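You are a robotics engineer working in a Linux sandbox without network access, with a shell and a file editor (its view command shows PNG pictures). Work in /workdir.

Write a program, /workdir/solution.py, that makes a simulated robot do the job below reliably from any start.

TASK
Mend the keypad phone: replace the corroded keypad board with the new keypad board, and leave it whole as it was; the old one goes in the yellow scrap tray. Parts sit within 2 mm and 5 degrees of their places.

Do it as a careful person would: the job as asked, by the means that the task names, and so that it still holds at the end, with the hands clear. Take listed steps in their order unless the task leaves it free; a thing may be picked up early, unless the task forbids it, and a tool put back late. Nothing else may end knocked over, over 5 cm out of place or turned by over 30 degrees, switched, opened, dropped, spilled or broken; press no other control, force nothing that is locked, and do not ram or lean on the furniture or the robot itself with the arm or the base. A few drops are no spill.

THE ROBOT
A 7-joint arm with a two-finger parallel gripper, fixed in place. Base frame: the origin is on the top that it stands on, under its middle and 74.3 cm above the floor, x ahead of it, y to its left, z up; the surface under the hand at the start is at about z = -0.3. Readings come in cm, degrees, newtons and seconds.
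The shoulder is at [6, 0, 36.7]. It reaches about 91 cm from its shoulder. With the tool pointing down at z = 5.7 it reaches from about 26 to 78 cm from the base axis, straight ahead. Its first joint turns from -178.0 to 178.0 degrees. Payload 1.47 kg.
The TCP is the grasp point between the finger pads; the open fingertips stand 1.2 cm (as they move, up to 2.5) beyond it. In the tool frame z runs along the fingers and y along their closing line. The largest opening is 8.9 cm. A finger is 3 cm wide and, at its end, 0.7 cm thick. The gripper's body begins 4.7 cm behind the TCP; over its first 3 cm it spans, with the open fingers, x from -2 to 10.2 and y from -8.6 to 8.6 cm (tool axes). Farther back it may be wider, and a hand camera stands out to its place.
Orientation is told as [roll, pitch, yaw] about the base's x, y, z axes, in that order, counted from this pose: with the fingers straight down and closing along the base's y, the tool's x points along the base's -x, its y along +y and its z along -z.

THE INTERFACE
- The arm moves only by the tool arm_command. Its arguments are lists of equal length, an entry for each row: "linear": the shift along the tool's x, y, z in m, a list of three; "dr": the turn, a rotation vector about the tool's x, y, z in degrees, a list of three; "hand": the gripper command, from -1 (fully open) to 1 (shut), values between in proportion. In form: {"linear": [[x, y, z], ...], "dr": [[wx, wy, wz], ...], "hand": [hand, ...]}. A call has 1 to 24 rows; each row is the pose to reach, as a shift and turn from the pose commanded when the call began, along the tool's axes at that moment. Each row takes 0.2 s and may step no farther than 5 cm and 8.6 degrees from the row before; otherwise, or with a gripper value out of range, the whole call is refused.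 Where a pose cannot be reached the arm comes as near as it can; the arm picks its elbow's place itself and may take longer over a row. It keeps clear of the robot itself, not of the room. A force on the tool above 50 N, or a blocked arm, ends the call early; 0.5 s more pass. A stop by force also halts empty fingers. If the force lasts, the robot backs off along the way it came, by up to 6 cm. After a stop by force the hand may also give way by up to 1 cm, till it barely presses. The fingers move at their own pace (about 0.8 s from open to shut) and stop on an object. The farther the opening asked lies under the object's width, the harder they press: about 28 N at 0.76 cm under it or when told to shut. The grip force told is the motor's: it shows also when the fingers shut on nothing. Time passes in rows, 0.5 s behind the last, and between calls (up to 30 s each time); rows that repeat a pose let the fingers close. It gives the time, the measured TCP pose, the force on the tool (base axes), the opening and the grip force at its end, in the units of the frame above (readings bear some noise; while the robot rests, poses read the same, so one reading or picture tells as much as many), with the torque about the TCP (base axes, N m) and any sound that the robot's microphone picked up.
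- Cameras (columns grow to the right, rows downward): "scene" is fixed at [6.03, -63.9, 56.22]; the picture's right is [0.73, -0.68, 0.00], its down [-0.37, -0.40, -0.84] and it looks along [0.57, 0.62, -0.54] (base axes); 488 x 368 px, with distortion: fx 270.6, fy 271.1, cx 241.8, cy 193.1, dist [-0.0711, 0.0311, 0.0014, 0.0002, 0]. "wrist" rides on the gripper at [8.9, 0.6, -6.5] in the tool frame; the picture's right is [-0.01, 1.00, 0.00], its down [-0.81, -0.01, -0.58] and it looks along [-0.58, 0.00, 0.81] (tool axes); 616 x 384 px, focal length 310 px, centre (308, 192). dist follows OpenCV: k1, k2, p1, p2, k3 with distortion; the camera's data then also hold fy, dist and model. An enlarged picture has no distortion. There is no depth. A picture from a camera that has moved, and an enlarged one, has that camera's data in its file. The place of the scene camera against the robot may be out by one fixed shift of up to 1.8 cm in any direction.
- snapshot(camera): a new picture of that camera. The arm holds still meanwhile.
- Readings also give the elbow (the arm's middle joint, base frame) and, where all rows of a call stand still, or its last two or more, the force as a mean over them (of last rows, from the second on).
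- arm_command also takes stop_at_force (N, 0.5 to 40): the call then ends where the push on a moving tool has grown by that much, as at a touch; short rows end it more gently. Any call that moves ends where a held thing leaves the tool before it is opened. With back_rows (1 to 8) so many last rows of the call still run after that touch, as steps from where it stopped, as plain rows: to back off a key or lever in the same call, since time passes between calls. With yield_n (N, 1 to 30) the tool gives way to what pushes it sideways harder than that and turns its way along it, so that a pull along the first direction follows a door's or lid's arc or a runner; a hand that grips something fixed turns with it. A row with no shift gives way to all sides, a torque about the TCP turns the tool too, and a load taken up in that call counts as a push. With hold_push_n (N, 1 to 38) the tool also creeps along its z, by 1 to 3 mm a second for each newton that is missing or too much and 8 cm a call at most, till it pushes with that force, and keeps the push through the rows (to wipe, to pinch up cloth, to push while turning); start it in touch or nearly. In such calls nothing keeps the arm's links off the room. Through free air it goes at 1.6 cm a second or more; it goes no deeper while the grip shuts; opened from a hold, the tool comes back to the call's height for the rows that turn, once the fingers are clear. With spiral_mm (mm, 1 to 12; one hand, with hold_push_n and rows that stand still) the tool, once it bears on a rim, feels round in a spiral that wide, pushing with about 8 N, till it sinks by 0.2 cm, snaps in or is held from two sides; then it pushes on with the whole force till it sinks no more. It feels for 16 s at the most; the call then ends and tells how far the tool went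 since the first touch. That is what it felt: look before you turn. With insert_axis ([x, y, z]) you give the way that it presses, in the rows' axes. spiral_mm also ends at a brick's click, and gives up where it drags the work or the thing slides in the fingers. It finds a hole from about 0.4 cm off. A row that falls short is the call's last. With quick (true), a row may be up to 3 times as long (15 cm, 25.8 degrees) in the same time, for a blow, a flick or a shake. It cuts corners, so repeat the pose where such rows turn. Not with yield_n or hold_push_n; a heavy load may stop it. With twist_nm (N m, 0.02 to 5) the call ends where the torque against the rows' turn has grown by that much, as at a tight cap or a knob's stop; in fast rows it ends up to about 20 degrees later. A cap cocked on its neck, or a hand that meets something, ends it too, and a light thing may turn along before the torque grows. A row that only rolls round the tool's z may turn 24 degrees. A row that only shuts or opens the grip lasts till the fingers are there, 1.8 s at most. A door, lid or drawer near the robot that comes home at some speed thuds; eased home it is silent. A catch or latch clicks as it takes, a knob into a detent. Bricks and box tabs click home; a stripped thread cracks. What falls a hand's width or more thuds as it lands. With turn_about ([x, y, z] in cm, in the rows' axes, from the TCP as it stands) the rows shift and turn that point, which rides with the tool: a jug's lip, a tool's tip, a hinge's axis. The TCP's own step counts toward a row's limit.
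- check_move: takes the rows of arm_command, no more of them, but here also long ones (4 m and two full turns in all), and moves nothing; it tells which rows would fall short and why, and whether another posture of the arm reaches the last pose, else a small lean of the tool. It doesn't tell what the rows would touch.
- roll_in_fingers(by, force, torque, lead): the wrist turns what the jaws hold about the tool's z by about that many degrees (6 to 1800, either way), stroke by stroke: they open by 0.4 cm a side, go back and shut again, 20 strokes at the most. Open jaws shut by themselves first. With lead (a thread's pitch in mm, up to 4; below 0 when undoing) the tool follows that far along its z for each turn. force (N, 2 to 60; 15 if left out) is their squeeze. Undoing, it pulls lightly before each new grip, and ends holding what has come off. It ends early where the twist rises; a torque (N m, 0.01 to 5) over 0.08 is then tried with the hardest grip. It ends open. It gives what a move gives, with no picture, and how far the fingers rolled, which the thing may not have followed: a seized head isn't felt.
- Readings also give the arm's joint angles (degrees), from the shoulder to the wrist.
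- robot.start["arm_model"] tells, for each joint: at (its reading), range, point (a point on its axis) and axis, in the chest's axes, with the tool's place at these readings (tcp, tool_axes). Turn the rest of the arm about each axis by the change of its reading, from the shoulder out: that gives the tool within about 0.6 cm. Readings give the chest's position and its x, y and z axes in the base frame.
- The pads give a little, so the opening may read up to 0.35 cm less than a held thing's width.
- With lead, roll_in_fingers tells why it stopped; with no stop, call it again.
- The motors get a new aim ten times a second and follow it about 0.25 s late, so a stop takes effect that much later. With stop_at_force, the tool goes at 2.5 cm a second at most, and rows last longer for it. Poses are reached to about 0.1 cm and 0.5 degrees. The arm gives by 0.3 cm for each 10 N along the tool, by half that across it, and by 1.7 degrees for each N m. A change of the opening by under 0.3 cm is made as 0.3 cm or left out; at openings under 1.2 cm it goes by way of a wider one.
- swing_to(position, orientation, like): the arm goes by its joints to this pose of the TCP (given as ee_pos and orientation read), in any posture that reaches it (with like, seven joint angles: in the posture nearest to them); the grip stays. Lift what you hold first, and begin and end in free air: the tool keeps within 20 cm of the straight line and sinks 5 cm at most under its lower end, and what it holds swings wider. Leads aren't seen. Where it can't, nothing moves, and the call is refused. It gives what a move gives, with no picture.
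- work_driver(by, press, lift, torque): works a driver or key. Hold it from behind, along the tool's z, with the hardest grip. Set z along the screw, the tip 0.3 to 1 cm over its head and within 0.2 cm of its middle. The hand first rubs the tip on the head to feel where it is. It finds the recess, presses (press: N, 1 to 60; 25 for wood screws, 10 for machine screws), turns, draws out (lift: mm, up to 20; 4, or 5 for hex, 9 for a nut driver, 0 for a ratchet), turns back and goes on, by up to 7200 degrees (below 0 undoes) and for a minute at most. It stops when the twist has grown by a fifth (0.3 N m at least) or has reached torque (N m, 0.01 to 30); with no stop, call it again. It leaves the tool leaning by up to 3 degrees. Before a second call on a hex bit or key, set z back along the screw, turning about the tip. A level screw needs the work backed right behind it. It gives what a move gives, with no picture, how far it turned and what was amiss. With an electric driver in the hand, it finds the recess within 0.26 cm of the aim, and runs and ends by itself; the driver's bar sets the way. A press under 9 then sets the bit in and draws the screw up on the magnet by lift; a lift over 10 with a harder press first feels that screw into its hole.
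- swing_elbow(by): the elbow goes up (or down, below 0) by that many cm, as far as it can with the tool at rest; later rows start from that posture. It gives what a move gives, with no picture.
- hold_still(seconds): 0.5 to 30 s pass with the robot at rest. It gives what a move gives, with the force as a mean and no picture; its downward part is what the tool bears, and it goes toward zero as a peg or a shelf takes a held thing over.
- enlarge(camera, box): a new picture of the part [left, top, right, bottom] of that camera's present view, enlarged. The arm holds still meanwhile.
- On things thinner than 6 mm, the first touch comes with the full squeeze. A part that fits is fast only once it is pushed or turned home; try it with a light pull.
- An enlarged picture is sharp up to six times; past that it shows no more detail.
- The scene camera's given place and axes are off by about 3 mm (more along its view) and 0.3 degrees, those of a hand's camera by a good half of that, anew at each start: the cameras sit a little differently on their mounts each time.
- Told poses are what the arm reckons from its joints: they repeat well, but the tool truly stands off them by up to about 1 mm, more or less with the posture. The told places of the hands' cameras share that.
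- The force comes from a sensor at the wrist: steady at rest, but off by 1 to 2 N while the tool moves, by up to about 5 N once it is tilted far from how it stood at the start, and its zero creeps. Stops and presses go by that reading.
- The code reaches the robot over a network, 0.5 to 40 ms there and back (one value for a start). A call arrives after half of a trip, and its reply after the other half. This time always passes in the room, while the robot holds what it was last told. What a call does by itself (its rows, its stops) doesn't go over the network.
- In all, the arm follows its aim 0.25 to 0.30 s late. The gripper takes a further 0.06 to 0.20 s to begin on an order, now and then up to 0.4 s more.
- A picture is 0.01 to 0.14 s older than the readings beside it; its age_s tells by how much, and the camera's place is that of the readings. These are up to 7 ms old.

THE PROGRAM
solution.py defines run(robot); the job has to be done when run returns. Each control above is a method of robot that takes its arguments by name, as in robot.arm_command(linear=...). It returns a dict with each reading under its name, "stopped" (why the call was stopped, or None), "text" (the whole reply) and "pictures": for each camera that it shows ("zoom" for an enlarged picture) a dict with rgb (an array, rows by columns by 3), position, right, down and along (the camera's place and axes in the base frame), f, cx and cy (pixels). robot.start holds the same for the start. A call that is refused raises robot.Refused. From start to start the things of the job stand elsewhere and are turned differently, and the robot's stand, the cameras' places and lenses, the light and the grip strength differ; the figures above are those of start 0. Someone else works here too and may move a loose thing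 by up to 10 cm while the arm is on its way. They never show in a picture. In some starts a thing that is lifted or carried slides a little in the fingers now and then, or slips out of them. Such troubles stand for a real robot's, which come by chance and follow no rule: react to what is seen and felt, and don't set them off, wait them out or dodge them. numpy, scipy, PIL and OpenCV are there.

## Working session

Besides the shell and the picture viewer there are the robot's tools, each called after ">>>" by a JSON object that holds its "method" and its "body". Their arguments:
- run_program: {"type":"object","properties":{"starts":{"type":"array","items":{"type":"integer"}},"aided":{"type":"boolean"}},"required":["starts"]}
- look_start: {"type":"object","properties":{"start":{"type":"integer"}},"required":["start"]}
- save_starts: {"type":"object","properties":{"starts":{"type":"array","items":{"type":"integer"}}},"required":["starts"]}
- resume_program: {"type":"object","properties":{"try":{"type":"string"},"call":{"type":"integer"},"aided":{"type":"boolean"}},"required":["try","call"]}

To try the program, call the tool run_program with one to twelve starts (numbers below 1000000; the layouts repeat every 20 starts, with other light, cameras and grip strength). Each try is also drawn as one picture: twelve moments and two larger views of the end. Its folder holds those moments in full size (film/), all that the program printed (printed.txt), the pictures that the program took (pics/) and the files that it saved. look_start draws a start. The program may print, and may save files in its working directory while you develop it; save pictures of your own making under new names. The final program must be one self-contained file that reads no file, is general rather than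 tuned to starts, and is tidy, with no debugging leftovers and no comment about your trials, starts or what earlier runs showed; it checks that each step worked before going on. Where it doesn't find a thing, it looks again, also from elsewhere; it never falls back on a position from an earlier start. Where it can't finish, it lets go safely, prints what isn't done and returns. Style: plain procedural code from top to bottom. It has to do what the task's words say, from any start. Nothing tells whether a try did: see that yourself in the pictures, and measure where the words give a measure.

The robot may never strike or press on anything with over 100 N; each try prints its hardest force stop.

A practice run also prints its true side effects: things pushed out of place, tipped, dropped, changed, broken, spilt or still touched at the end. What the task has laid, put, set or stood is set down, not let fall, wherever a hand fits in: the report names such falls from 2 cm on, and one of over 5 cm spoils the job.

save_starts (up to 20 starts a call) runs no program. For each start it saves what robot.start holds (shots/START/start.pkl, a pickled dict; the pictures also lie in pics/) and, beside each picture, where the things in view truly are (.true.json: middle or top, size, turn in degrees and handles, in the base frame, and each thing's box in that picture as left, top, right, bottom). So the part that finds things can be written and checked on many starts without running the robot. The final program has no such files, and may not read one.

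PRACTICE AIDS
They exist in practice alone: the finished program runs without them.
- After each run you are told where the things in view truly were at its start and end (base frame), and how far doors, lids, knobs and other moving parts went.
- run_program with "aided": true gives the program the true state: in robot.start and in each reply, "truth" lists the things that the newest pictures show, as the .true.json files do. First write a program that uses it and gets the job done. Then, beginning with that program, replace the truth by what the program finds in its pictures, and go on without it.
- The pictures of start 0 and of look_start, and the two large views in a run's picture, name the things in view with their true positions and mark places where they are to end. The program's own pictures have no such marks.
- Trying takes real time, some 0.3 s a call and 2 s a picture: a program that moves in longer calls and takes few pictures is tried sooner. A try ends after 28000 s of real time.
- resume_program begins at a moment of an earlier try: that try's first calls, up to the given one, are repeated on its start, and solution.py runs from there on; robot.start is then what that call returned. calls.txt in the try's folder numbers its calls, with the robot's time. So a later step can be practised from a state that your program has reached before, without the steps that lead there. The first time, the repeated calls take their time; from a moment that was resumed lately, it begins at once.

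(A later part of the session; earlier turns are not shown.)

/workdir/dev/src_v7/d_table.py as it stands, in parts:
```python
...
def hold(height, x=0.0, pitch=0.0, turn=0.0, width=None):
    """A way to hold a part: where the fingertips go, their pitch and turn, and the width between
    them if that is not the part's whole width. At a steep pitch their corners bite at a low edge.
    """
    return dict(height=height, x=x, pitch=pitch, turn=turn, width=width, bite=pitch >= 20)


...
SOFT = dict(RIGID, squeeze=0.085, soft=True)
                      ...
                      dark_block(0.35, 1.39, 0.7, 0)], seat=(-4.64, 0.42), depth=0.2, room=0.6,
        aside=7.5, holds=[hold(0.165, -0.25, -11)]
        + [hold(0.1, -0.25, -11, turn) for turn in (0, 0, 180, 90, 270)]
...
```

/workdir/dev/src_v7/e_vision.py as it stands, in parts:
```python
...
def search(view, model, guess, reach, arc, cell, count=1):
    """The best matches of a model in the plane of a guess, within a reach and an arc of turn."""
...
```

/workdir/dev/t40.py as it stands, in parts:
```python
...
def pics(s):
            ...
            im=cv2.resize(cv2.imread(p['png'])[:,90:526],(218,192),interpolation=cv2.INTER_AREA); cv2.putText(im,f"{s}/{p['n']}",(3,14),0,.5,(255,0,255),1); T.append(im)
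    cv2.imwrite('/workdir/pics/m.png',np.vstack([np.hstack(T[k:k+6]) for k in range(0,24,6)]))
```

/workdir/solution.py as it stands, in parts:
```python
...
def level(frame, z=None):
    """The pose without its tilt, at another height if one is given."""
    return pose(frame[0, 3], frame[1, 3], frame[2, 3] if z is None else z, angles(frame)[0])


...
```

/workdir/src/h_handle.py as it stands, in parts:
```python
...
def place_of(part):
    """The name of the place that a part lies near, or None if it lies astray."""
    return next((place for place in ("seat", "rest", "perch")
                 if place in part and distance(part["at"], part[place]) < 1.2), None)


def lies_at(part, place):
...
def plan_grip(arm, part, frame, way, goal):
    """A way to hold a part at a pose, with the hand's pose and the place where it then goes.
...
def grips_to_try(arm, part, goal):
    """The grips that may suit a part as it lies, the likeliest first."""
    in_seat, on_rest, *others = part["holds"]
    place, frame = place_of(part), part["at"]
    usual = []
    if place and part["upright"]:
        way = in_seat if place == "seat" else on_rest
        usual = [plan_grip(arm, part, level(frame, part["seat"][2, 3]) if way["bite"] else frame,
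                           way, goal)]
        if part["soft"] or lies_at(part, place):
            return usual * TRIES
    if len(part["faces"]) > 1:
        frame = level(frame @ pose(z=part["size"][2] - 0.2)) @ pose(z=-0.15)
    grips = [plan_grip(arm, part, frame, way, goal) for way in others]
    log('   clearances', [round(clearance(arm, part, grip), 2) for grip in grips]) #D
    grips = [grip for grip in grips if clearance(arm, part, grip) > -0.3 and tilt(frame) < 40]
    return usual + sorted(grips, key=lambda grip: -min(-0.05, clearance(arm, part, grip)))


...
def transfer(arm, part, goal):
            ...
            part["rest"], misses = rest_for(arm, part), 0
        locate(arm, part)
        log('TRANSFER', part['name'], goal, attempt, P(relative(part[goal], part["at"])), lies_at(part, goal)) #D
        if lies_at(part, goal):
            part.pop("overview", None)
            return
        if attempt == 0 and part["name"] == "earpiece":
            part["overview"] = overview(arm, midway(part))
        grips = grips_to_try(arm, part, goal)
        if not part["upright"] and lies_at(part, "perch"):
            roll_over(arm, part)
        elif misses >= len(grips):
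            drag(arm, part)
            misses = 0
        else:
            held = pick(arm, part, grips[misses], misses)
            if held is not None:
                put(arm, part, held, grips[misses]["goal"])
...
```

```bash
cd /workdir && python - <<'E'
import glob,re
seen=set()
for f in sorted(glob.glob('runs/0[45]*/log.txt')):
    L=open(f).read().split('\n')
    for i,l in enumerate(L):
        if 'TRANSFER earpiece rest 0' in l:
            blk=L[i:i+8]
            g=[x for x in blk if '] grip ' in x]; m=[x for x in blk if ' miss ' in x]
            if not g or g[0].split(']',1)[1] in seen: continue
            seen.add(g[0].split(']',1)[1])
            loc=[x for x in L[i-3:i] if 'LOCATE' in x]
            n=int(re.match(r'\[(\d+)',g[0])[1])-int(re.match(r'\[(\d+)',l)[1])
            print(f.split('/')[1][-7:],n,'loc',' '.join(re.findall(r'\[(.*?)\]',loc[0])[1].split()[:4]) if loc else '','miss',' '.join(re.findall(r'\[(.*?)\]',m[0])[1].split()[:3]),re.sub(r'\[[^\]]*\] \[[^\]]*\] F','F',g[0].split('] ',1)[1])[:70],'FAIL'*any('FAILED' in x for x in blk))
E
grep -n -A12 "def tip_length\|def earpiece_model\|def board_model" src/*.py | cut -d- -f3- | cut -c1-130
```

```text
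_start1 9 loc -0.024 0.053 -0.008 0.115 miss 0.003 0.023 0.008 grip 0.051 0.018 F [0.1, 0.1, 0.2] gap 1.4 grip 17.2 [] 
start16 12 loc 0.023 -0.096 0.003 -0.107 miss 0.023 0. -0.002 grip 0.038 0.043 F [3.4, 1.9, -0.2] gap 1.31 grip 17.1 [] 
_start2 15 loc -0.059 -0.013 0.071 0.359 miss -0.004 -0.022 -0.014 grip 0.018 -0.014 F [0.1, -0.4, -0.1] gap 1.47 grip 15.9 [] 
_start4 17 loc -0.091 -0.069 0.004 -0.049 miss 0.005 -0.012 0.008 grip 0.264 0.049 F [0.7, 1.4, 1.5] gap 1.07 grip 1.2 [] FAIL
_start6 8 loc -0.064 -0.047 0.04 -0.156 miss 0.016 -0.021 -0.02 grip 0.039 -0.026 F [-0.4, -0.3, 0.0] gap 1.31 grip 18.0 [] 
_start8 16 loc 0.038 -0.004 -0.016 0.541 miss -0.027 -0. 0.013 grip 0.029 -0.002 F [0.1, 0.3, 0.7] gap 1.4 grip 16.9 [] 
_start9 24 loc -0.043 -0.016 -0.014 -0.952 miss 0.012 -0.005 0.006 grip 0.035 0.008 F [-0.1, -0.6, -0.3] gap 1.4 grip 18.2 [] 
_start8 11 loc -0.022 -0.018 -0.007 -0.459 miss -0.007 -0.002 -0.006 grip -0.011 0.013 F [0.8, -0.1, 0.8] gap 1.44 grip 15.7 [] 
_start8 12 loc -0.25 -0.007 -0.055 -0.323 miss -0.02 0.014 0.004 grip -0.021 0.029 F [-2.7, 1.4, 1.7] gap 1.44 grip 15.3 [] 
start16 15 loc 0.043 -0.019 -0.06 0.556 miss 0.015 -0.025 0.011 grip 0.037 0.014 F [1.1, -0.2, -0.7] gap 1.31 grip 16.9 [] 
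_start2 11 loc -0.004 -0.024 -0.094 0.038 miss -0.007 -0.013 0.019 grip 0.012 0.007 F [0.2, -0.6, 0.3] gap 1.47 grip 16.0 [] 
_start4 14 loc -0.12 -0.04 0.105 0.246 miss 0.02 0.004 -0.005 grip 0.217 0.059 F [0.2, 1.1, 0.0] gap 1.12 grip 0.0 [] FAIL
start12 10 loc 0.029 0.008 -0.088 0.122 miss 0.009 0.006 0.019 grip -0.005 0.011 F [0.0, -0.4, 0.2] gap 1.32 grip 16.9 [] 
start16 11 loc 0.009 -0.025 0.008 0.042 miss -0.016 0.002 0.003 grip 0.038 0.000 F [1.1, -0.1, 0.0] gap 1.31 grip 14.8 [] 
_start2 8 loc 0.019 0.003 -0.007 -0.116 miss -0.002 0.015 -0.006 grip 0.015 -0.006 F [0.0, -0.6, 0.0] gap 1.47 grip 17.9 [] 
_start4 13 loc  miss -0.001 0.016 -0.015 grip 0.015 0.045 F [0.5, 1.5, 1.3] gap 1.32 grip 15.4 [] 
_start6 10 loc -0.075 -0.009 0.039 0.13 miss -0.013 -0.006 -0.003 grip 0.042 -0.005 F [0.0, -0.2, 0.1] gap 1.31 grip 16.8 [] 
_start8 11 loc -0.028 -0.024 -0.015 -0.351 miss 0.017 -0.022 -0.006 grip -0.010 -0.022 F [0.2, 0.1, 0.5] gap 1.44 grip 16.0 [] 
_start9 13 loc -0.045 -0.011 0.055 0.411 miss 0.003 0.009 -0.007 grip 0.116 -0.006 F [0.2, -0.6, -0.1] gap 1.32 grip 17.2 [] FAIL
tart200 19 loc -0.035 0.016 0.099 -0.463 miss 0.023 -0.017 0.022 grip 0.332 0.046 F [-0.2, -0.7, 1.1] gap 1.07 grip 0.1 [] FAIL
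tart201 6 loc -0.01 -0.079 0.033 0.015 miss -0.001 -0.008 0.019 grip 0.016 0.009 F [-0.7, 0.8, 0.5] gap 1.44 grip 16.7 [] 
tart202 8 loc -0.013 -0.025 0.049 -0.305 miss -0.016 0.025 0.011 grip 0.063 -0.003 F [0.0, -0.1, 0.6] gap 1.43 grip 15.9 [] 
tart203 7 loc -0.007 0.004 0.047 -0.004 miss -0.017 0.023 0.015 grip 0.031 0.011 F [-0.2, 0.0, -0.3] gap 1.32 grip 17.6 [] 
tart204 21 loc -0.036 -0.052 0.066 0.397 miss 0.027 -0.006 -0.018 grip 0.064 -0.012 F [0.4, -0.4, -0.3] gap 1.27 grip 18.3 [] 
tart205 17 loc -0.02 -0.003 0.021 0.047 miss 0.002 0.01 -0.007 grip 0.020 -0.007 F [0.6, 1.0, 0.0] gap 1.28 grip 16.0 [] 
tart206 14 loc -0.033 -0.049 -0.013 0.299 miss -0.005 -0.018 0.012 grip 0.081 0.011 F [0.0, -0.3, 0.7] gap 1.27 grip 17.7 [] 
tart207 8 loc -0.075 -0.005 0.017 0.232 miss 0.004 0.016 0.008 grip 0.024 -0.002 F [0.3, 0.5, -0.4] gap 1.44 grip 15.1 [] 
tart208 6 loc -0.03 -0.094 0.016 -0.045 miss -0.003 -0.023 0.004 grip 0.117 0.004 F [-0.1, 0.1, -0.1] gap 1.32 grip 18.0 [] FAIL
tart209 12 loc -0.013 -0.058 -0.038 0.012 miss 0.01 0.002 -0.002 grip -0.008 -0.010 F [-0.2, -0.2, -0.6] gap 1.44 grip 17.9 [] 
tart210 12 loc -0.008 0.027 -0.004 -0.018 miss 0.008 0.007 -0.005 grip 0.054 -0.004 F [0.3, -0.4, -0.2] gap 1.25 grip 15.5 [] 
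tart211 24 loc -0.046 -0.026 0.029 0.211 miss -0.016 0.003 -0.004 grip 0.018 -0.017 F [-0.1, 0.0, 0.3] gap 1.45 grip 15.4 [] 
tart212 12 loc 0.044 0.06 -0.066 -0.815 miss 0.013 0.023 0.018 grip -0.004 0.010 F [-0.3, -0.1, -0.6] gap 1.32 grip 18.5 [] 
tart213 11 loc 0.041 0.019 -0.059 0.01 miss -0.005 -0.025 -0.012 grip 0.017 -0.023 F [0.9, 0.0, 1.0] gap 1.4 grip 15.6 [] 
tart214 10 loc 0.024 -0.041 -0.046 0.096 miss 0.013 0.016 0.014 grip -0.006 0.016 F [-1.3, 0.3, 0.2] gap 1.45 grip 16.3 [] 
tart215 23 loc -0.012 -0.015 0.011 0.007 miss 0.02 0.002 0.012 grip 0.063 0.005 F [1.2, -0.4, -0.3] gap 1.32 grip 16.5 [] 
tart216 19 loc -0.043 -0.041 0.02 0.378 miss 0.022 -0.023 0.011 grip 0.032 0.015 F [0.8, -0.3, -0.5] gap 1.32 grip 17.7 [] 
tart217 6 loc -0.061 -0.046 0.094 -0.165 miss -0.003 -0.021 -0.012 grip 0.240 0.057 F [-0.7, -0.8, 0.5] gap 1.16 grip 0.6 [] FAIL
tart218 21 loc 0.006 0.014 0.008 -0.129 miss -0. 0.016 0.012 grip 0.022 0.012 F [0.3, 0.0, -0.3] gap 1.44 grip 16.8 [] 
tart220 10 loc -0.001 0.079 -0.058 -0.306 miss -0.003 0.003 0.013 grip 0.005 0.003 F [-0.1, -0.1, -0.4] gap 1.39 grip 16.3 [] 
tart300 11 loc -0.053 -0.047 -0.002 -0.083 miss -0.014 0.013 0.019 grip 0.043 0.016 F [1.2, 0.1, -1.1] gap 1.36 grip 16.4 [] 
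tart301 12 loc 0.018 0.004 -0.055 -0.113 miss 0.019 -0.012 -0.002 grip 0.023 0.002 F [-0.5, -0.3, 0.5] gap 1.43 grip 17.6 [] 
tart302 14 loc -0.044 -0.064 -0.014 0.361 miss 0.003 -0.016 -0.003 grip 0.005 0.008 F [0.2, -0.2, -1.3] gap 1.48 grip 18.3 [] 
tart303 16 loc 0.001 -0.032 0.038 0.128 miss -0.014 0.018 0.02 grip 0.028 0.017 F [0.0, -0.1, 0.0] gap 1.33 grip 17.2 [] 
tart304 9 loc 0.02 0.085 -0.073 0. miss -0.011 0.009 0.01 grip 0.026 -0.002 F [-0.3, 0.0, 0.6] gap 1.31 grip 17.9 [] 
tart305 12 loc -0.049 0.012 -0.007 0.023 miss 0.008 0.013 0.006 grip 0.071 0.007 F [0.2, 0.0, -0.2] gap 1.23 grip 16.2 [] 
tart306 24 loc 0.023 0.026 -0.014 0.237 miss 0.006 -0.016 -0.021 grip 0.029 -0.019 F [-0.1, -0.3, 0.0] gap 1.32 grip 17.6 [] 
tart307 34 loc -0.049 -0. 0.085 0.07 miss -0.014 -0.037 -0.033 grip 0.021 -0.025 F [-0.3, -0.7, 1.1] gap 1.45 grip 17.1 [] 
tart308 7 loc -0.047 -0.012 0.014 0.217 miss -0.002 0.007 0.015 grip 0.033 0.004 F [0.1, 0.2, -0.1] gap 1.4 grip 17.2 [] 
tart315 9 loc -0.043 -0.035 0.014 0.393 miss -0.001 -0.012 -0.007 grip 0.089 0.023 F [0.2, 0.0, 0.3] gap 1.29 grip 15.8 [] 
tart316 13 loc -0.079 -0.043 0.048 0.463 miss -0.01 -0.019 0.014 grip 0.027 0.012 F [-0.4, -0.2, -0.3] gap 1.33 grip 17.8 [] 
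tart319 8 loc 0.011 -0.067 -0.034 -0.135 miss 0.001 -0.01 -0.012 grip 0.012 -0.001 F [0.4, -0.3, 0.3] gap 1.48 grip 15.7 [] 
tart301 17 loc -0.01 0.036 -0.055 -0.165 miss -0.014 0.009 -0.016 grip 0.020 -0.029 F [-0.5, -0.1, 0.4] gap 1.43 grip 15.2 [] 
tart304 9 loc -0.051 0.036 0.016 -0.119 miss 0.02 0.022 -0.002 grip 0.042 0.002 F [-0.3, -0.2, 0.3] gap 1.29 grip 15.8 [] 
tart308 14 loc -0.027 -0.053 -0.03 0.567 miss 0.016 0.02 0.013 grip 0.002 0.016 F [0.2, 0.2, -0.2] gap 1.43 grip 16.7 [] 
tart309 7 loc -0.003 0.044 -0.054 -0.773 miss 0.024 -0.024 0.003 grip -0.000 0.007 F [0.1, 0.5, 0.2] gap 1.43 grip 16.6 [] 
tart310 16 loc 0.048 0.033 -0.07 0.212 miss 0.017 -0.025 -0.004 grip 0.012 -0.001 F [-0.8, -0.2, 0.6] gap 1.29 grip 16.5 [] 
tart311 12 loc 0.005 0.011 -0.001 0.099 miss 0.006 0.026 0.017 grip 0.069 0.008 F [0.3, -0.1, -0.1] gap 1.4 grip 17.0 [] 
tart312 30 loc 0.058 -0.017 -0.034 -0.012 miss -0.018 -0.033 -0.033 grip -0.001 -0.035 F [-0.2, 0.6, 0.1] gap 1.32 grip 18.4 [] 
tart313 24 loc -0.035 -0.017 -0.007 -0.192 miss 0.012 0.025 -0.022 grip 0.085 -0.009 F [-0.6, -0.1, 0.4] gap 1.33 grip 17.3 [] 
tart314 11 loc 0.024 -0.002 -0.056 -0.192 miss 0.012 0.001 0.02 grip 0.009 0.002 F [-0.4, -0.1, 0.0] gap 1.44 grip 16.1 [] 
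tart317 8 loc -0.002 -0.052 0.052 -0.134 miss 0.024 0.021 -0.007 grip 0.078 -0.002 F [-0.1, -0.5, -0.5] gap 1.32 grip 16.7 [] 
tart318 13 loc -0.048 -0.05 0.005 0.202 miss -0.011 0.008 -0.014 grip 0.021 -0.006 F [0.1, -0.2, -0.1] gap 1.44 grip 15.3 [] 
tart325 10 loc -0.009 -0.049 -0.006 -0.014 miss 0.005 0.008 -0.005 grip 0.067 -0.004 F [-0.1, 0.0, 0.1] gap 1.23 grip 15.5 [] 
tart301 18 loc -0.033 -0.067 0.036 0.366 miss -0.011 0.002 -0.011 grip 0.025 -0.013 F [-0.5, -0.3, 0.7] gap 1.43 grip 16.7 [] 
tart301 15 loc -0.021 -0.014 0.048 0.302 miss -0.004 -0.022 0.001 grip 0.305 0.060 F [-0.4, 0.2, 3.2] gap 1.15 grip 0.1 [] FAIL
tart304 17 loc -0.041 0.047 -0.032 0.504 miss -0.008 -0.004 0.009 grip 0.024 -0.003 F [-0.6, 0.0, 0.1] gap 1.31 grip 17.7 [] 
tart305 13 loc -0.041 -0.039 0.002 -0.238 miss 0.013 -0.023 0. grip 0.180 0.083 F [0.5, 0.4, 0.8] gap 1.12 grip 0.3 [] FAIL
tart308 15 loc -0.035 0.041 -0.068 0.774 miss 0.017 -0.012 0.001 grip 0.001 0.004 F [0.2, 0.1, -0.1] gap 1.43 grip 14.5 [] 
tart308 20 loc -0.009 -0.005 -0.022 0.178 miss 0.004 -0.018 0.003 grip 0.001 0.014 F [0.0, 0.5, -0.3] gap 1.43 grip 15.8 [] 
tart308 23 loc -0.02 -0.007 0.05 -0.756 miss -0.017 0.003 0.023 grip 0.031 0.009 F [0.5, 0.3, 0.1] gap 1.4 grip 17.9 [] 
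tart308 23 loc 0.008 -0.007 -0.028 0.362 miss 0.025 -0.028 0.009 grip 0.001 0.003 F [0.3, 0.0, -0.2] gap 1.43 grip 16.5 [] 
tart308 21 loc -0.022 0.005 0.044 -0.358 miss -0.003 0.002 0.012 grip 0.311 0.081 F [0.7, 1.8, 2.5] gap 1.12 grip 0.0 [] FAIL
tart308 16 loc -0.01 -0.005 -0.007 -0.132 miss 0.021 0.022 0.015 grip 0.031 0.019 F [0.3, 0.1, -0.4] gap 1.4 grip 16.9 [] 
tart311 15 loc -0.048 -0.035 0.059 -0.118 miss -0.009 0.024 0.02 grip 0.067 0.018 F [0.3, -0.3, 0.1] gap 1.4 grip 16.4 [] 
tart312 12 loc 0.047 0.005 0.03 0.307 miss 0.006 -0.012 -0.019 grip 0.041 -0.017 F [-0.2, 0.6, 0.4] gap 1.28 grip 18.0 [] 
tart312 28 loc -0.01 0.001 0.03 -0.095 miss -0.014 0.007 0.013 grip 0.251 0.040 F [0.1, 0.6, 2.0] gap 1.07 grip 0.1 [] FAIL
tart314 10 loc -0.003 -0.001 -0.095 0.09 miss -0.019 0.024 0.004 grip 0.005 0.010 F [-0.6, -0.3, 0.9] gap 1.44 grip 15.2 [] 
tart314 13 loc -0.002 -0.005 -0.023 0.02 miss 0.008 -0.021 0.011 grip 0.005 0.012 F [-0.2, -0.6, 0.1] gap 1.44 grip 17.0 [] 
tart314 10 loc 0.006 0.001 -0.049 -0.09 miss 0.01 0.022 -0.018 grip 0.005 0.004 F [-0.7, -1.2, 0.9] gap 1.44 grip 15.7 [] 
tart314 20 loc -0.008 -0.007 -0.044 -0.017 miss -0.006 -0.024 0.016 grip 0.005 0.034 F [0.1, 0.1, 3.2] gap 1.44 grip 15.9 [] 
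tart314 26 loc -0.004 -0.008 -0.033 -0.112 miss -0.009 -0.03 -0.003 grip 0.005 -0.015 F [-0.9, -1.2, 0.0] gap 1.44 grip 15.2 [] 
tart317 11 loc -0.019 -0.065 0.042 0.047 miss -0.015 -0.01 0.006 grip 0.039 0.013 F [0.0, -0.5, 0.1] gap 1.36 grip 16.8 [] 
tart317 11 loc -0.001 -0.016 0.04 0.601 miss 0.008 -0.02 0.009 grip 0.189 0.020 F [0.1, -0.3, -0.2] gap 1.21 grip 1.1 [] FAIL
tart301 14 loc 0.051 0.078 -0.08 -0.271 miss 0.012 -0.003 0.013 grip 0.023 0.005 F [-0.6, 0.0, 0.6] gap 1.43 grip 18.0 [] 
tart301 21 loc 0.032 0.025 -0.05 0.313 miss -0.005 0.007 0.003 grip 0.023 -0.008 F [-1.1, -0.2, 0.9] gap 1.43 grip 17.4 [] 
tart304 23 loc -0.009 0.024 0.005 0.108 miss 0.008 -0.013 0.007 grip 0.046 0.009 F [-0.4, -0.1, 0.4] gap 1.29 grip 15.1 [] 
tart304 25 loc 0.004 0.003 -0.006 -0.414 miss -0.021 -0.014 -0.016 grip 0.026 -0.000 F [-0.4, 0.0, 0.5] gap 1.31 grip 17.4 [] 
tart304 20 loc 0.009 0.015 0.008 -0.289 miss 0.004 -0.01 0.01 grip 0.096 0.031 F [-0.2, -1.1, 1.0] gap 1.24 grip 17.0 [] 
tart305 10 loc -0.028 0.011 0.013 -0.093 miss -0.022 0.007 -0.009 grip 0.068 -0.033 F [0.3, -0.2, 0.0] gap 1.23 grip 16.4 [] 
tart305 11 loc -0.023 -0.012 0.034 1.32 miss -0. -0.023 -0.011 grip 0.068 -0.011 F [0.4, 0.1, -0.1] gap 1.23 grip 16.3 [] 
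tart305 13 loc -0.033 -0.005 0.022 -0.106 miss -0.017 -0.017 0.012 grip 0.178 0.139 F [1.8, 0.0, 3.4] gap 1.12 grip 0.0 [] FAIL
tart311 10 loc -0.088 0.002 0.039 -0.118 miss 0.015 -0.02 0.005 grip 0.039 -0.012 F [0.3, 0.0, 0.1] gap 1.43 grip 16.7 [] 
tart311 12 loc 0.001 0.024 -0.028 0.252 miss -0.002 0.002 0.014 grip 0.039 0.003 F [0.3, -0.2, 0.0] gap 1.43 grip 17.3 [] 
tart312 15 loc 0.044 0.001 0.01 -0.046 miss 0.01 -0.009 0. grip 0.039 0.002 F [-0.1, 0.6, -0.2] gap 1.28 grip 17.6 [] 
tart312 26 loc -0.005 -0.006 -0.008 0.004 miss -0.03 -0.018 -0.024 grip -0.001 -0.039 F [-0.2, 0.4, 0.0] gap 1.32 grip 18.5 [] 
tart312 20 loc -0.048 -0.024 0.086 -0.045 miss -0.012 0.001 -0.006 grip 0.269 0.052 F [-0.2, 0.6, 2.3] gap 1.05 grip 0.2 [] FAIL
tart317 15 loc -0.024 -0.019 -0.005 -0.07 miss 0.002 -0.013 0.017 grip -0.013 0.007 F [0.0, 0.0, 0.1] gap 1.41 grip 17.2 [] 
tart317 11 loc -0.007 -0.029 0.021 0.23 miss -0.01 -0.012 0.01 grip 0.037 -0.002 F [0.4, -0.2, -0.6] gap 1.36 grip 16.6 [] 
tart317 12 loc -0.004 -0.015 0.093 -0.08 miss 0.009 0.013 0.001 grip 0.277 0.023 F [0.5, -0.3, 0.5] gap 1.12 grip 0.0 [] FAIL
tart301 14 loc 0.043 0.023 -0.032 0.066 miss -0.006 -0.005 0.002 grip 0.024 -0.009 F [-0.7, -0.2, 0.6] gap 1.43 grip 15.7 [] 
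tart301 15 loc  miss 0.025 -0.006 -0.007 grip 0.024 -0.002 F [-1.0, -0.2, 0.6] gap 1.43 grip 14.8 [] 
tart301 10 loc -0.41 -0.018 -0.114 0.436 miss -0.014 0.006 -0.007 grip 0.014 0.000 F [-1.0, 0.1, 0.9] gap 1.43 grip 14.7 [] 
tart304 33 loc -0.032 -0.009 -0.001 0.771 miss -0.034 -0.029 0.018 grip 0.045 0.022 F [-0.4, 0.0, 0.9] gap 1.29 grip 18.1 [] 
tart304 21 loc -0.191 -0.026 -0.096 0.453 miss -0.005 -0.025 0.011 grip 0.015 -0.001 F [-0.7, -0.5, 0.7] gap 1.31 grip 18.2 [] 
tart305 21 loc -0.008 0.061 -0.025 0.048 miss -0.021 -0.026 -0. grip 0.068 0.005 F [0.5, 0.1, 0.1] gap 1.23 grip 15.3 [] 
tart305 11 loc -0.375 0.02 -0.044 -0.39 miss 0.023 0. 0.017 grip 0.019 0.011 F [-0.3, 0.1, 0.6] gap 1.27 grip 15.6 [] 
tart311 15 loc -0.042 -0.036 0.009 0.162 miss -0.012 -0.018 0.016 grip 0.039 0.043 F [0.0, -0.1, 0.0] gap 1.43 grip 17.4 [] 
tart311 11 loc -0.274 -0.004 -0.002 0.149 miss 0.017 0.005 -0.004 grip 0.028 -0.001 F [0.6, -0.8, 0.6] gap 1.43 grip 16.8 [] 
tart312 19 loc 0.008 -0.046 0.003 -0.114 miss -0.025 0.019 0.001 grip 0.039 -0.014 F [-0.1, 0.5, -0.1] gap 1.28 grip 18.7 [] 
tart312 16 loc -0.374 0.029 -0.063 0.757 miss 0.007 -0.014 0.014 grip 0.030 0.015 F [-0.2, 0.5, -0.3] gap 1.28 grip 18.8 [] 
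tart301 12 loc -0.054 -0.015 -0.003 -0.141 miss 0.019 0.011 -0.008 grip 0.052 0.006 F [-0.4, -0.3, 0.8] gap 1.4 grip 17.2 [] 
tart301 13 loc -0.287 -0.09 -0.048 -0.269 miss -0.01 0.021 -0.012 grip 0.011 0.004 F [-0.1, -1.2, 1.3] gap 1.43 grip 16.4 [] 
tart301 15 loc -0.31 -0.022 0.027 1.003 miss -0.006 0.024 0.019 grip 0.011 0.034 F [-0.5, -0.9, 1.3] gap 1.43 grip 15.9 [] 
tart304 27 loc -0.018 -0.003 0.019 0.224 miss 0.006 -0.024 0.011 grip 0.025 -0.008 F [-0.1, 0.0, 0.3] gap 1.31 grip 17.6 [] 
tart304 25 loc -0.283 -0.106 -0.023 0.363 miss 0.009 0.002 0.017 grip 0.016 0.009 F [-0.3, -0.4, 0.3] gap 1.31 grip 18.4 [] 
tart305 30 loc -0.029 -0.028 0.02 -0.282 miss 0.025 0.028 0.008 grip 0.028 -0.007 F [0.3, 0.0, -0.1] gap 1.27 grip 17.9 [] 
tart305 16 loc -0.403 0.008 -0.081 -0.987 miss 0.001 -0.025 0.003 grip 0.019 -0.009 F [1.8, -0.7, -1.3] gap 1.27 grip 16.5 [] 
tart305 29 loc -0.461 0.005 -0.036 -2.38 miss -0.026 0.007 0.023 grip 0.059 0.027 F [-0.6, 0.1, 0.5] gap 1.23 grip 16.4 [] 
tart311 17 loc -0.032 -0.009 0.035 0.16 miss 0.012 0.023 0.008 grip 0.039 0.000 F [0.1, -0.2, -0.1] gap 1.43 grip 17.2 [] 
tart311 28 loc -0.378 -0.02 -0.087 -0.064 miss -0.024 0.029 0.012 grip -0.032 0.027 F [-1.2, 1.9, -1.4] gap 1.49 grip 15.6 [] 
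tart312 24 loc 0.058 0.033 -0.016 0.023 miss -0.013 -0.003 0.008 grip -0.002 0.016 F [0.0, 0.5, 0.0] gap 1.32 grip 17.1 [] 
tart312 14 loc -0.483 0.05 -0.073 0.173 miss 0.018 -0.015 0.007 grip -0.011 -0.000 F [0.1, 0.4, -0.2] gap 1.32 grip 17.2 [] 
tart312 11 loc  miss 0. -0. 0.019 grip -0.011 0.009 F [-0.4, 0.8, -0.7] gap 1.32 grip 17.5 [] 
src/c_geom.py:58:def tip_length(gap):
    """How far the fingertips stand beyond the TCP at this opening."""
    return np.sqrt(5.3 ** 2 - ((gap - 1.9) / 2) ** 2) - 2.78


src/d_shapes.py:67:def earpiece_model():
    return np.vstack([outline(0, 0, 0.35, 0.365, 1.0, 0.07, 1, pitch=0.08),
                      outline(0, 0, 0.32, 0.7, 1.41, 0.13, -1, wall=0.28, pitch=0.08)])


def dark_block(length, width, height, corner):
    """The edge model and size of the earpiece with a plain face up; its ends count as its sides."""
    sides, ends = (outline(0, 0, height, length, width, corner, -1, height - 0.04, pitch=side / 16)
                   for side in (width, length))
    model = np.vstack([sides[np.abs(sides[:, 3]) > 0.7], ends[np.abs(ends[:, 4]) > 0.7]])
    return model, (length, width, height)


src/d_shapes.py:80:def board_model():
    brackets = outline(-2.0, 0, 0.32, 4.42, 3.65, 0, 1, wall=0.2)
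    at_corners = (np.abs(brackets[:, 0] + 2.0) > 1.66) & (np.abs(brackets[:, 1]) > 1.27)
    return np.vstack([outline(0, 0, 0.1, 10.38, 4.0, 0.2, wall=0.03), brackets[at_corners],
                      outline(-4.64, 0, 0.265, 0.87, 1.61, 0, 1, wall=0.14)])


def contacts_model():
    return np.vstack([disc(x, y, 0.12, 0.265, 1) for x, y in key_grid(2.95)])


def mat_model():
    pads = [outline(x, -0.33, 0, 3.32, 2.78, 0.5, 1) for x in (-3.75, 3.75)]
```

```bash
cd /workdir && python - <<'E'
import sys; sys.path.insert(0,'dev')
from t40 import *
T=[]
for s,lo,hi in ((717,150,260),(717,780,1500),(714,790,840),(712,815,900)):
    for p in pics(s):
        if lo<p['n']<hi and p['h']<11.3 and p['zoom']:
            im=cv2.resize(cv2.imread(p['png'])[:,108:508],(280,269),interpolation=cv2.INTER_AREA); im=np.clip(im*1.5,0,255).astype(np.uint8)
            cv2.putText(im,f"{s}/{p['n']} h{p['h']:.2f}",(3,14),0,.5,(255,0,255),1); T.append(im)
while len(T)%5: T.append(T[0]*0)
cv2.imwrite('pics/m.png',np.vstack([np.hstack(T[k:k+5]) for k in range(0,len(T),5)])); print(len(T))
E
```

```text
40
```

View /workdir/pics/m.png

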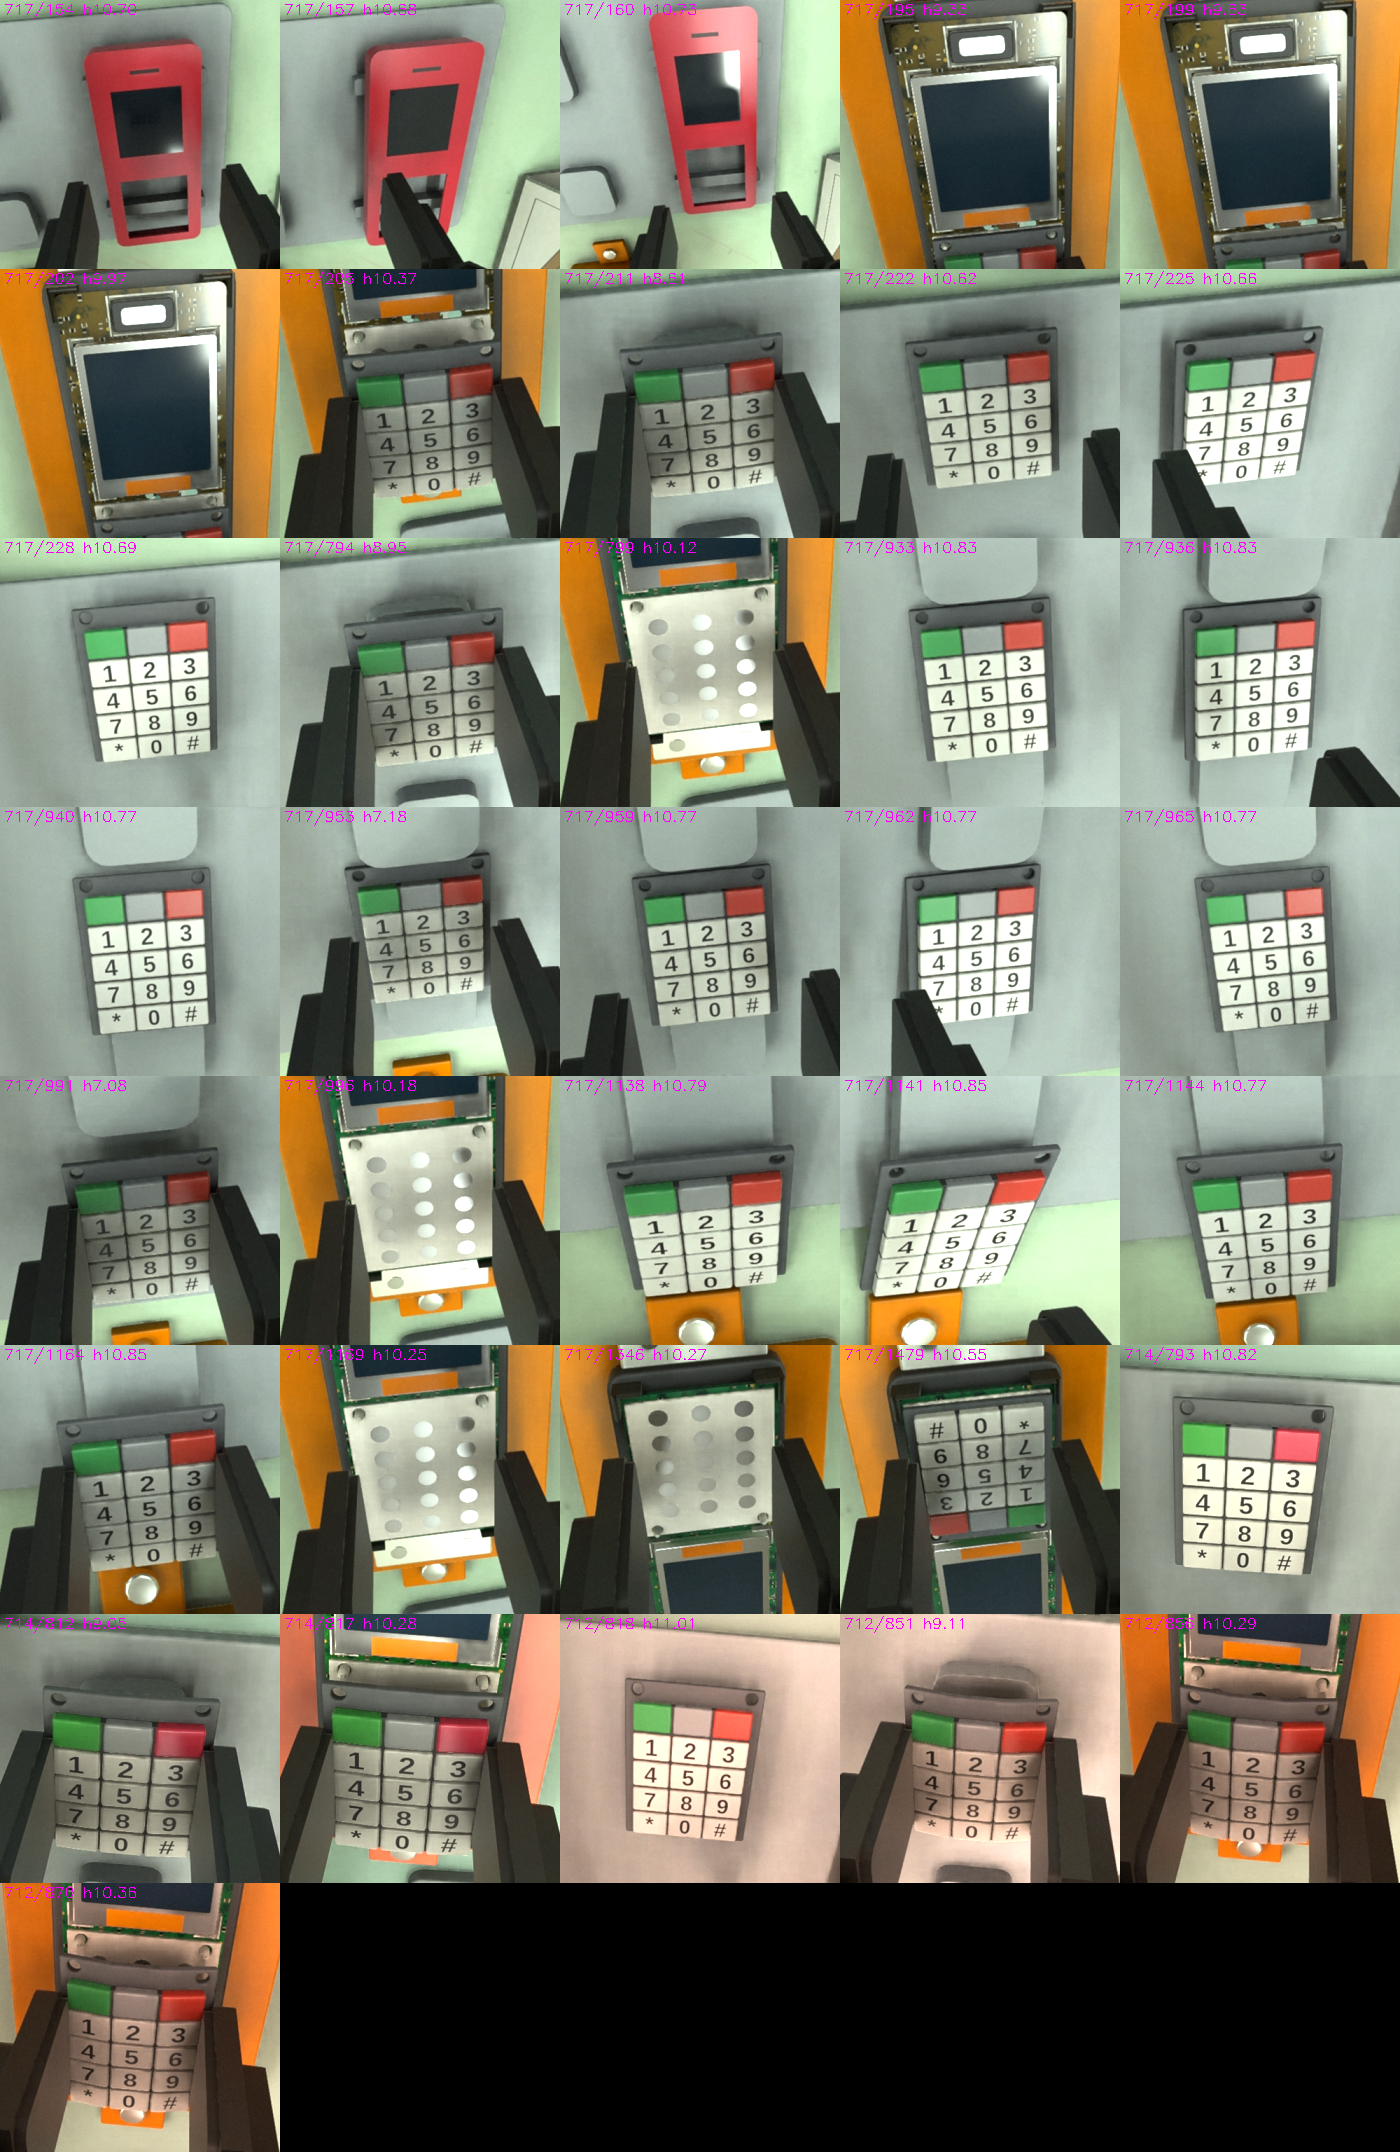

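```bash
cd /workdir && python - <<'E'
import glob,re,collections
seen=set(); C=collections.defaultdict(lambda:[0,0]); lost=[]
for f in sorted(glob.glob('runs/0[45]*/log.txt')):
    if int(f[5:8])<48: continue
    L=open(f).read().split('\n')
    for i,l in enumerate(L):
        m=re.search(r'measure (keymat|dome sheet) 1 .* bow (\S+)',l)
        if m and i+8<len(L) and '] up ' in L[i+2] and not any('FAILED' in x for x in L[i+3:i+5]) and l.split(']',1)[1] not in seen:
            seen.add(l.split(']',1)[1])
            g=[x for x in L[i-6:i] if '] grip ' in x]
            bite=float(re.findall(r'\[(.*?)\]',L[i+2])[2].split(',')[1])>20
            bad=any('UNSEEN' in x or 'CARRY' in x for x in L[i+3:i+9])
            c=C[m[1],bite,round(float(m[2])/.06)]; c[0]+=1; c[1]+=bad
            if bad: lost.append((f[5:-8],m[1],bite,m[2],g and g[-1].split()[2],L[i+2].split()[-2],'harness' if any('DROP' in x.upper() for x in L[i+3:i+9]) else ''))
for k in sorted(C): print(k,C[k])
for x in lost:
    if not x[-1]: print(x)
E
```

```text
('dome sheet', False, 0) [1, 1]
('dome sheet', False, 2) [4, 0]
('dome sheet', False, 3) [12, 0]
('dome sheet', False, 4) [40, 0]
('dome sheet', False, 5) [65, 0]
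('dome sheet', False, 6) [31, 0]
('dome sheet', False, 7) [3, 1]
('dome sheet', True, 0) [1, 0]
('dome sheet', True, 1) [2, 0]
('dome sheet', True, 2) [5, 0]
('dome sheet', True, 3) [8, 0]
('dome sheet', True, 4) [21, 0]
('dome sheet', True, 5) [20, 1]
('dome sheet', True, 6) [15, 0]
('dome sheet', True, 7) [38, 1]
('keymat', False, 0) [45, 4]
('keymat', False, 1) [76, 0]
('keymat', False, 2) [23, 0]
('keymat', False, 3) [6, 1]
('keymat', True, 0) [1, 1]
('keymat', True, 1) [2, 0]
('keymat', True, 2) [1, 0]
('keymat', True, 3) [1, 0]
('048_start0', 'dome sheet', True, '0.3', '0.088', '0.3', '')
('049_start0', 'keymat', False, '0.0', '0.018', '0.1', '')
('049_start9', 'keymat', False, '0.0', '0.025', '0.3', '')
('050_start200', 'keymat', False, '0.0', '0.086', '0.1', '')
('050_start205', 'dome sheet', False, '0.42', '0.098', '0.0', '')
('051_start215', 'dome sheet', True, '0.42', '0.083', '0.2', '')
('051_start217', 'keymat', True, '0.0', '0.020', '0.2', '')
('052_start304', 'dome sheet', False, '0.0', '0.016', '1.2', '')
('053_start309', 'keymat', False, '0.18', '0.059', '1.6', '')
('056_start312', 'keymat', False, '0.0', '0.041', '0.7', '')
```

```bash
cd /workdir && diff -r src dev/src_v7 && python - <<'E'
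def sub(p,a,b):
    s=open(p).read(); assert s.count(a)==1,(p,a); open(p,'w').write(s.replace(a,b))
h='src/h_handle.py'
sub(h,'''        usual = [plan_grip(arm, part, level(frame, part["seat"][2, 3]) if way["bite"] else frame,
                           way, goal)]
''','''        # The seat tells the height of a thin or a small part better than the camera does.
        by_seat = way["bite"] or part["size"][0] < 2 and lies_at(part, "seat")
        usual = [plan_grip(arm, part, level(frame, part["seat"][2, 3]) if by_seat else frame,
                           way, goal)]
''')
sub(h,'''        grips = grips_to_try(arm, part, goal)
        if not''','''        if part["name"] == "keymat" and not place_of(part):  # it may have been held too lightly
            part["squeeze"] = SOFT["squeeze"] + 0.03
        grips = grips_to_try(arm, part, goal)
        if not''')
sub('src/d_table.py','hold(0.165, -0.25, -11)','hold(0.14, -0.25, -11)')
E
python dev/build.py final && diff dev/final_v7.py solution.py; awk 'length>100' solution.py | wc -l; cp solution.py dev/final_v8.py; rm -rf dev/src_v8; cp -r src dev/src_v8
```

```text
254c254
<         aside=7.5, holds=[hold(0.165, -0.25, -11)]
---
>         aside=7.5, holds=[hold(0.14, -0.25, -11)]
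1090c1090,1092
<         usual = [plan_grip(arm, part, level(frame, part["seat"][2, 3]) if way["bite"] else frame,
---
>         # The seat tells the height of a thin or a small part better than the camera does.
>         by_seat = way["bite"] or part["size"][0] < 2 and lies_at(part, "seat")
>         usual = [plan_grip(arm, part, level(frame, part["seat"][2, 3]) if by_seat else frame,
1282a1285,1286
>         if part["name"] == "keymat" and not place_of(part):  # it may have been held too lightly
>             part["squeeze"] = SOFT["squeeze"] + 0.03
0
```

```bash
cd /workdir && cmp solution.py dev/final_v8.py && echo "v8 in place" && ls runs | tail -2
```

```text
v8 in place
060_start717
061_start710
```

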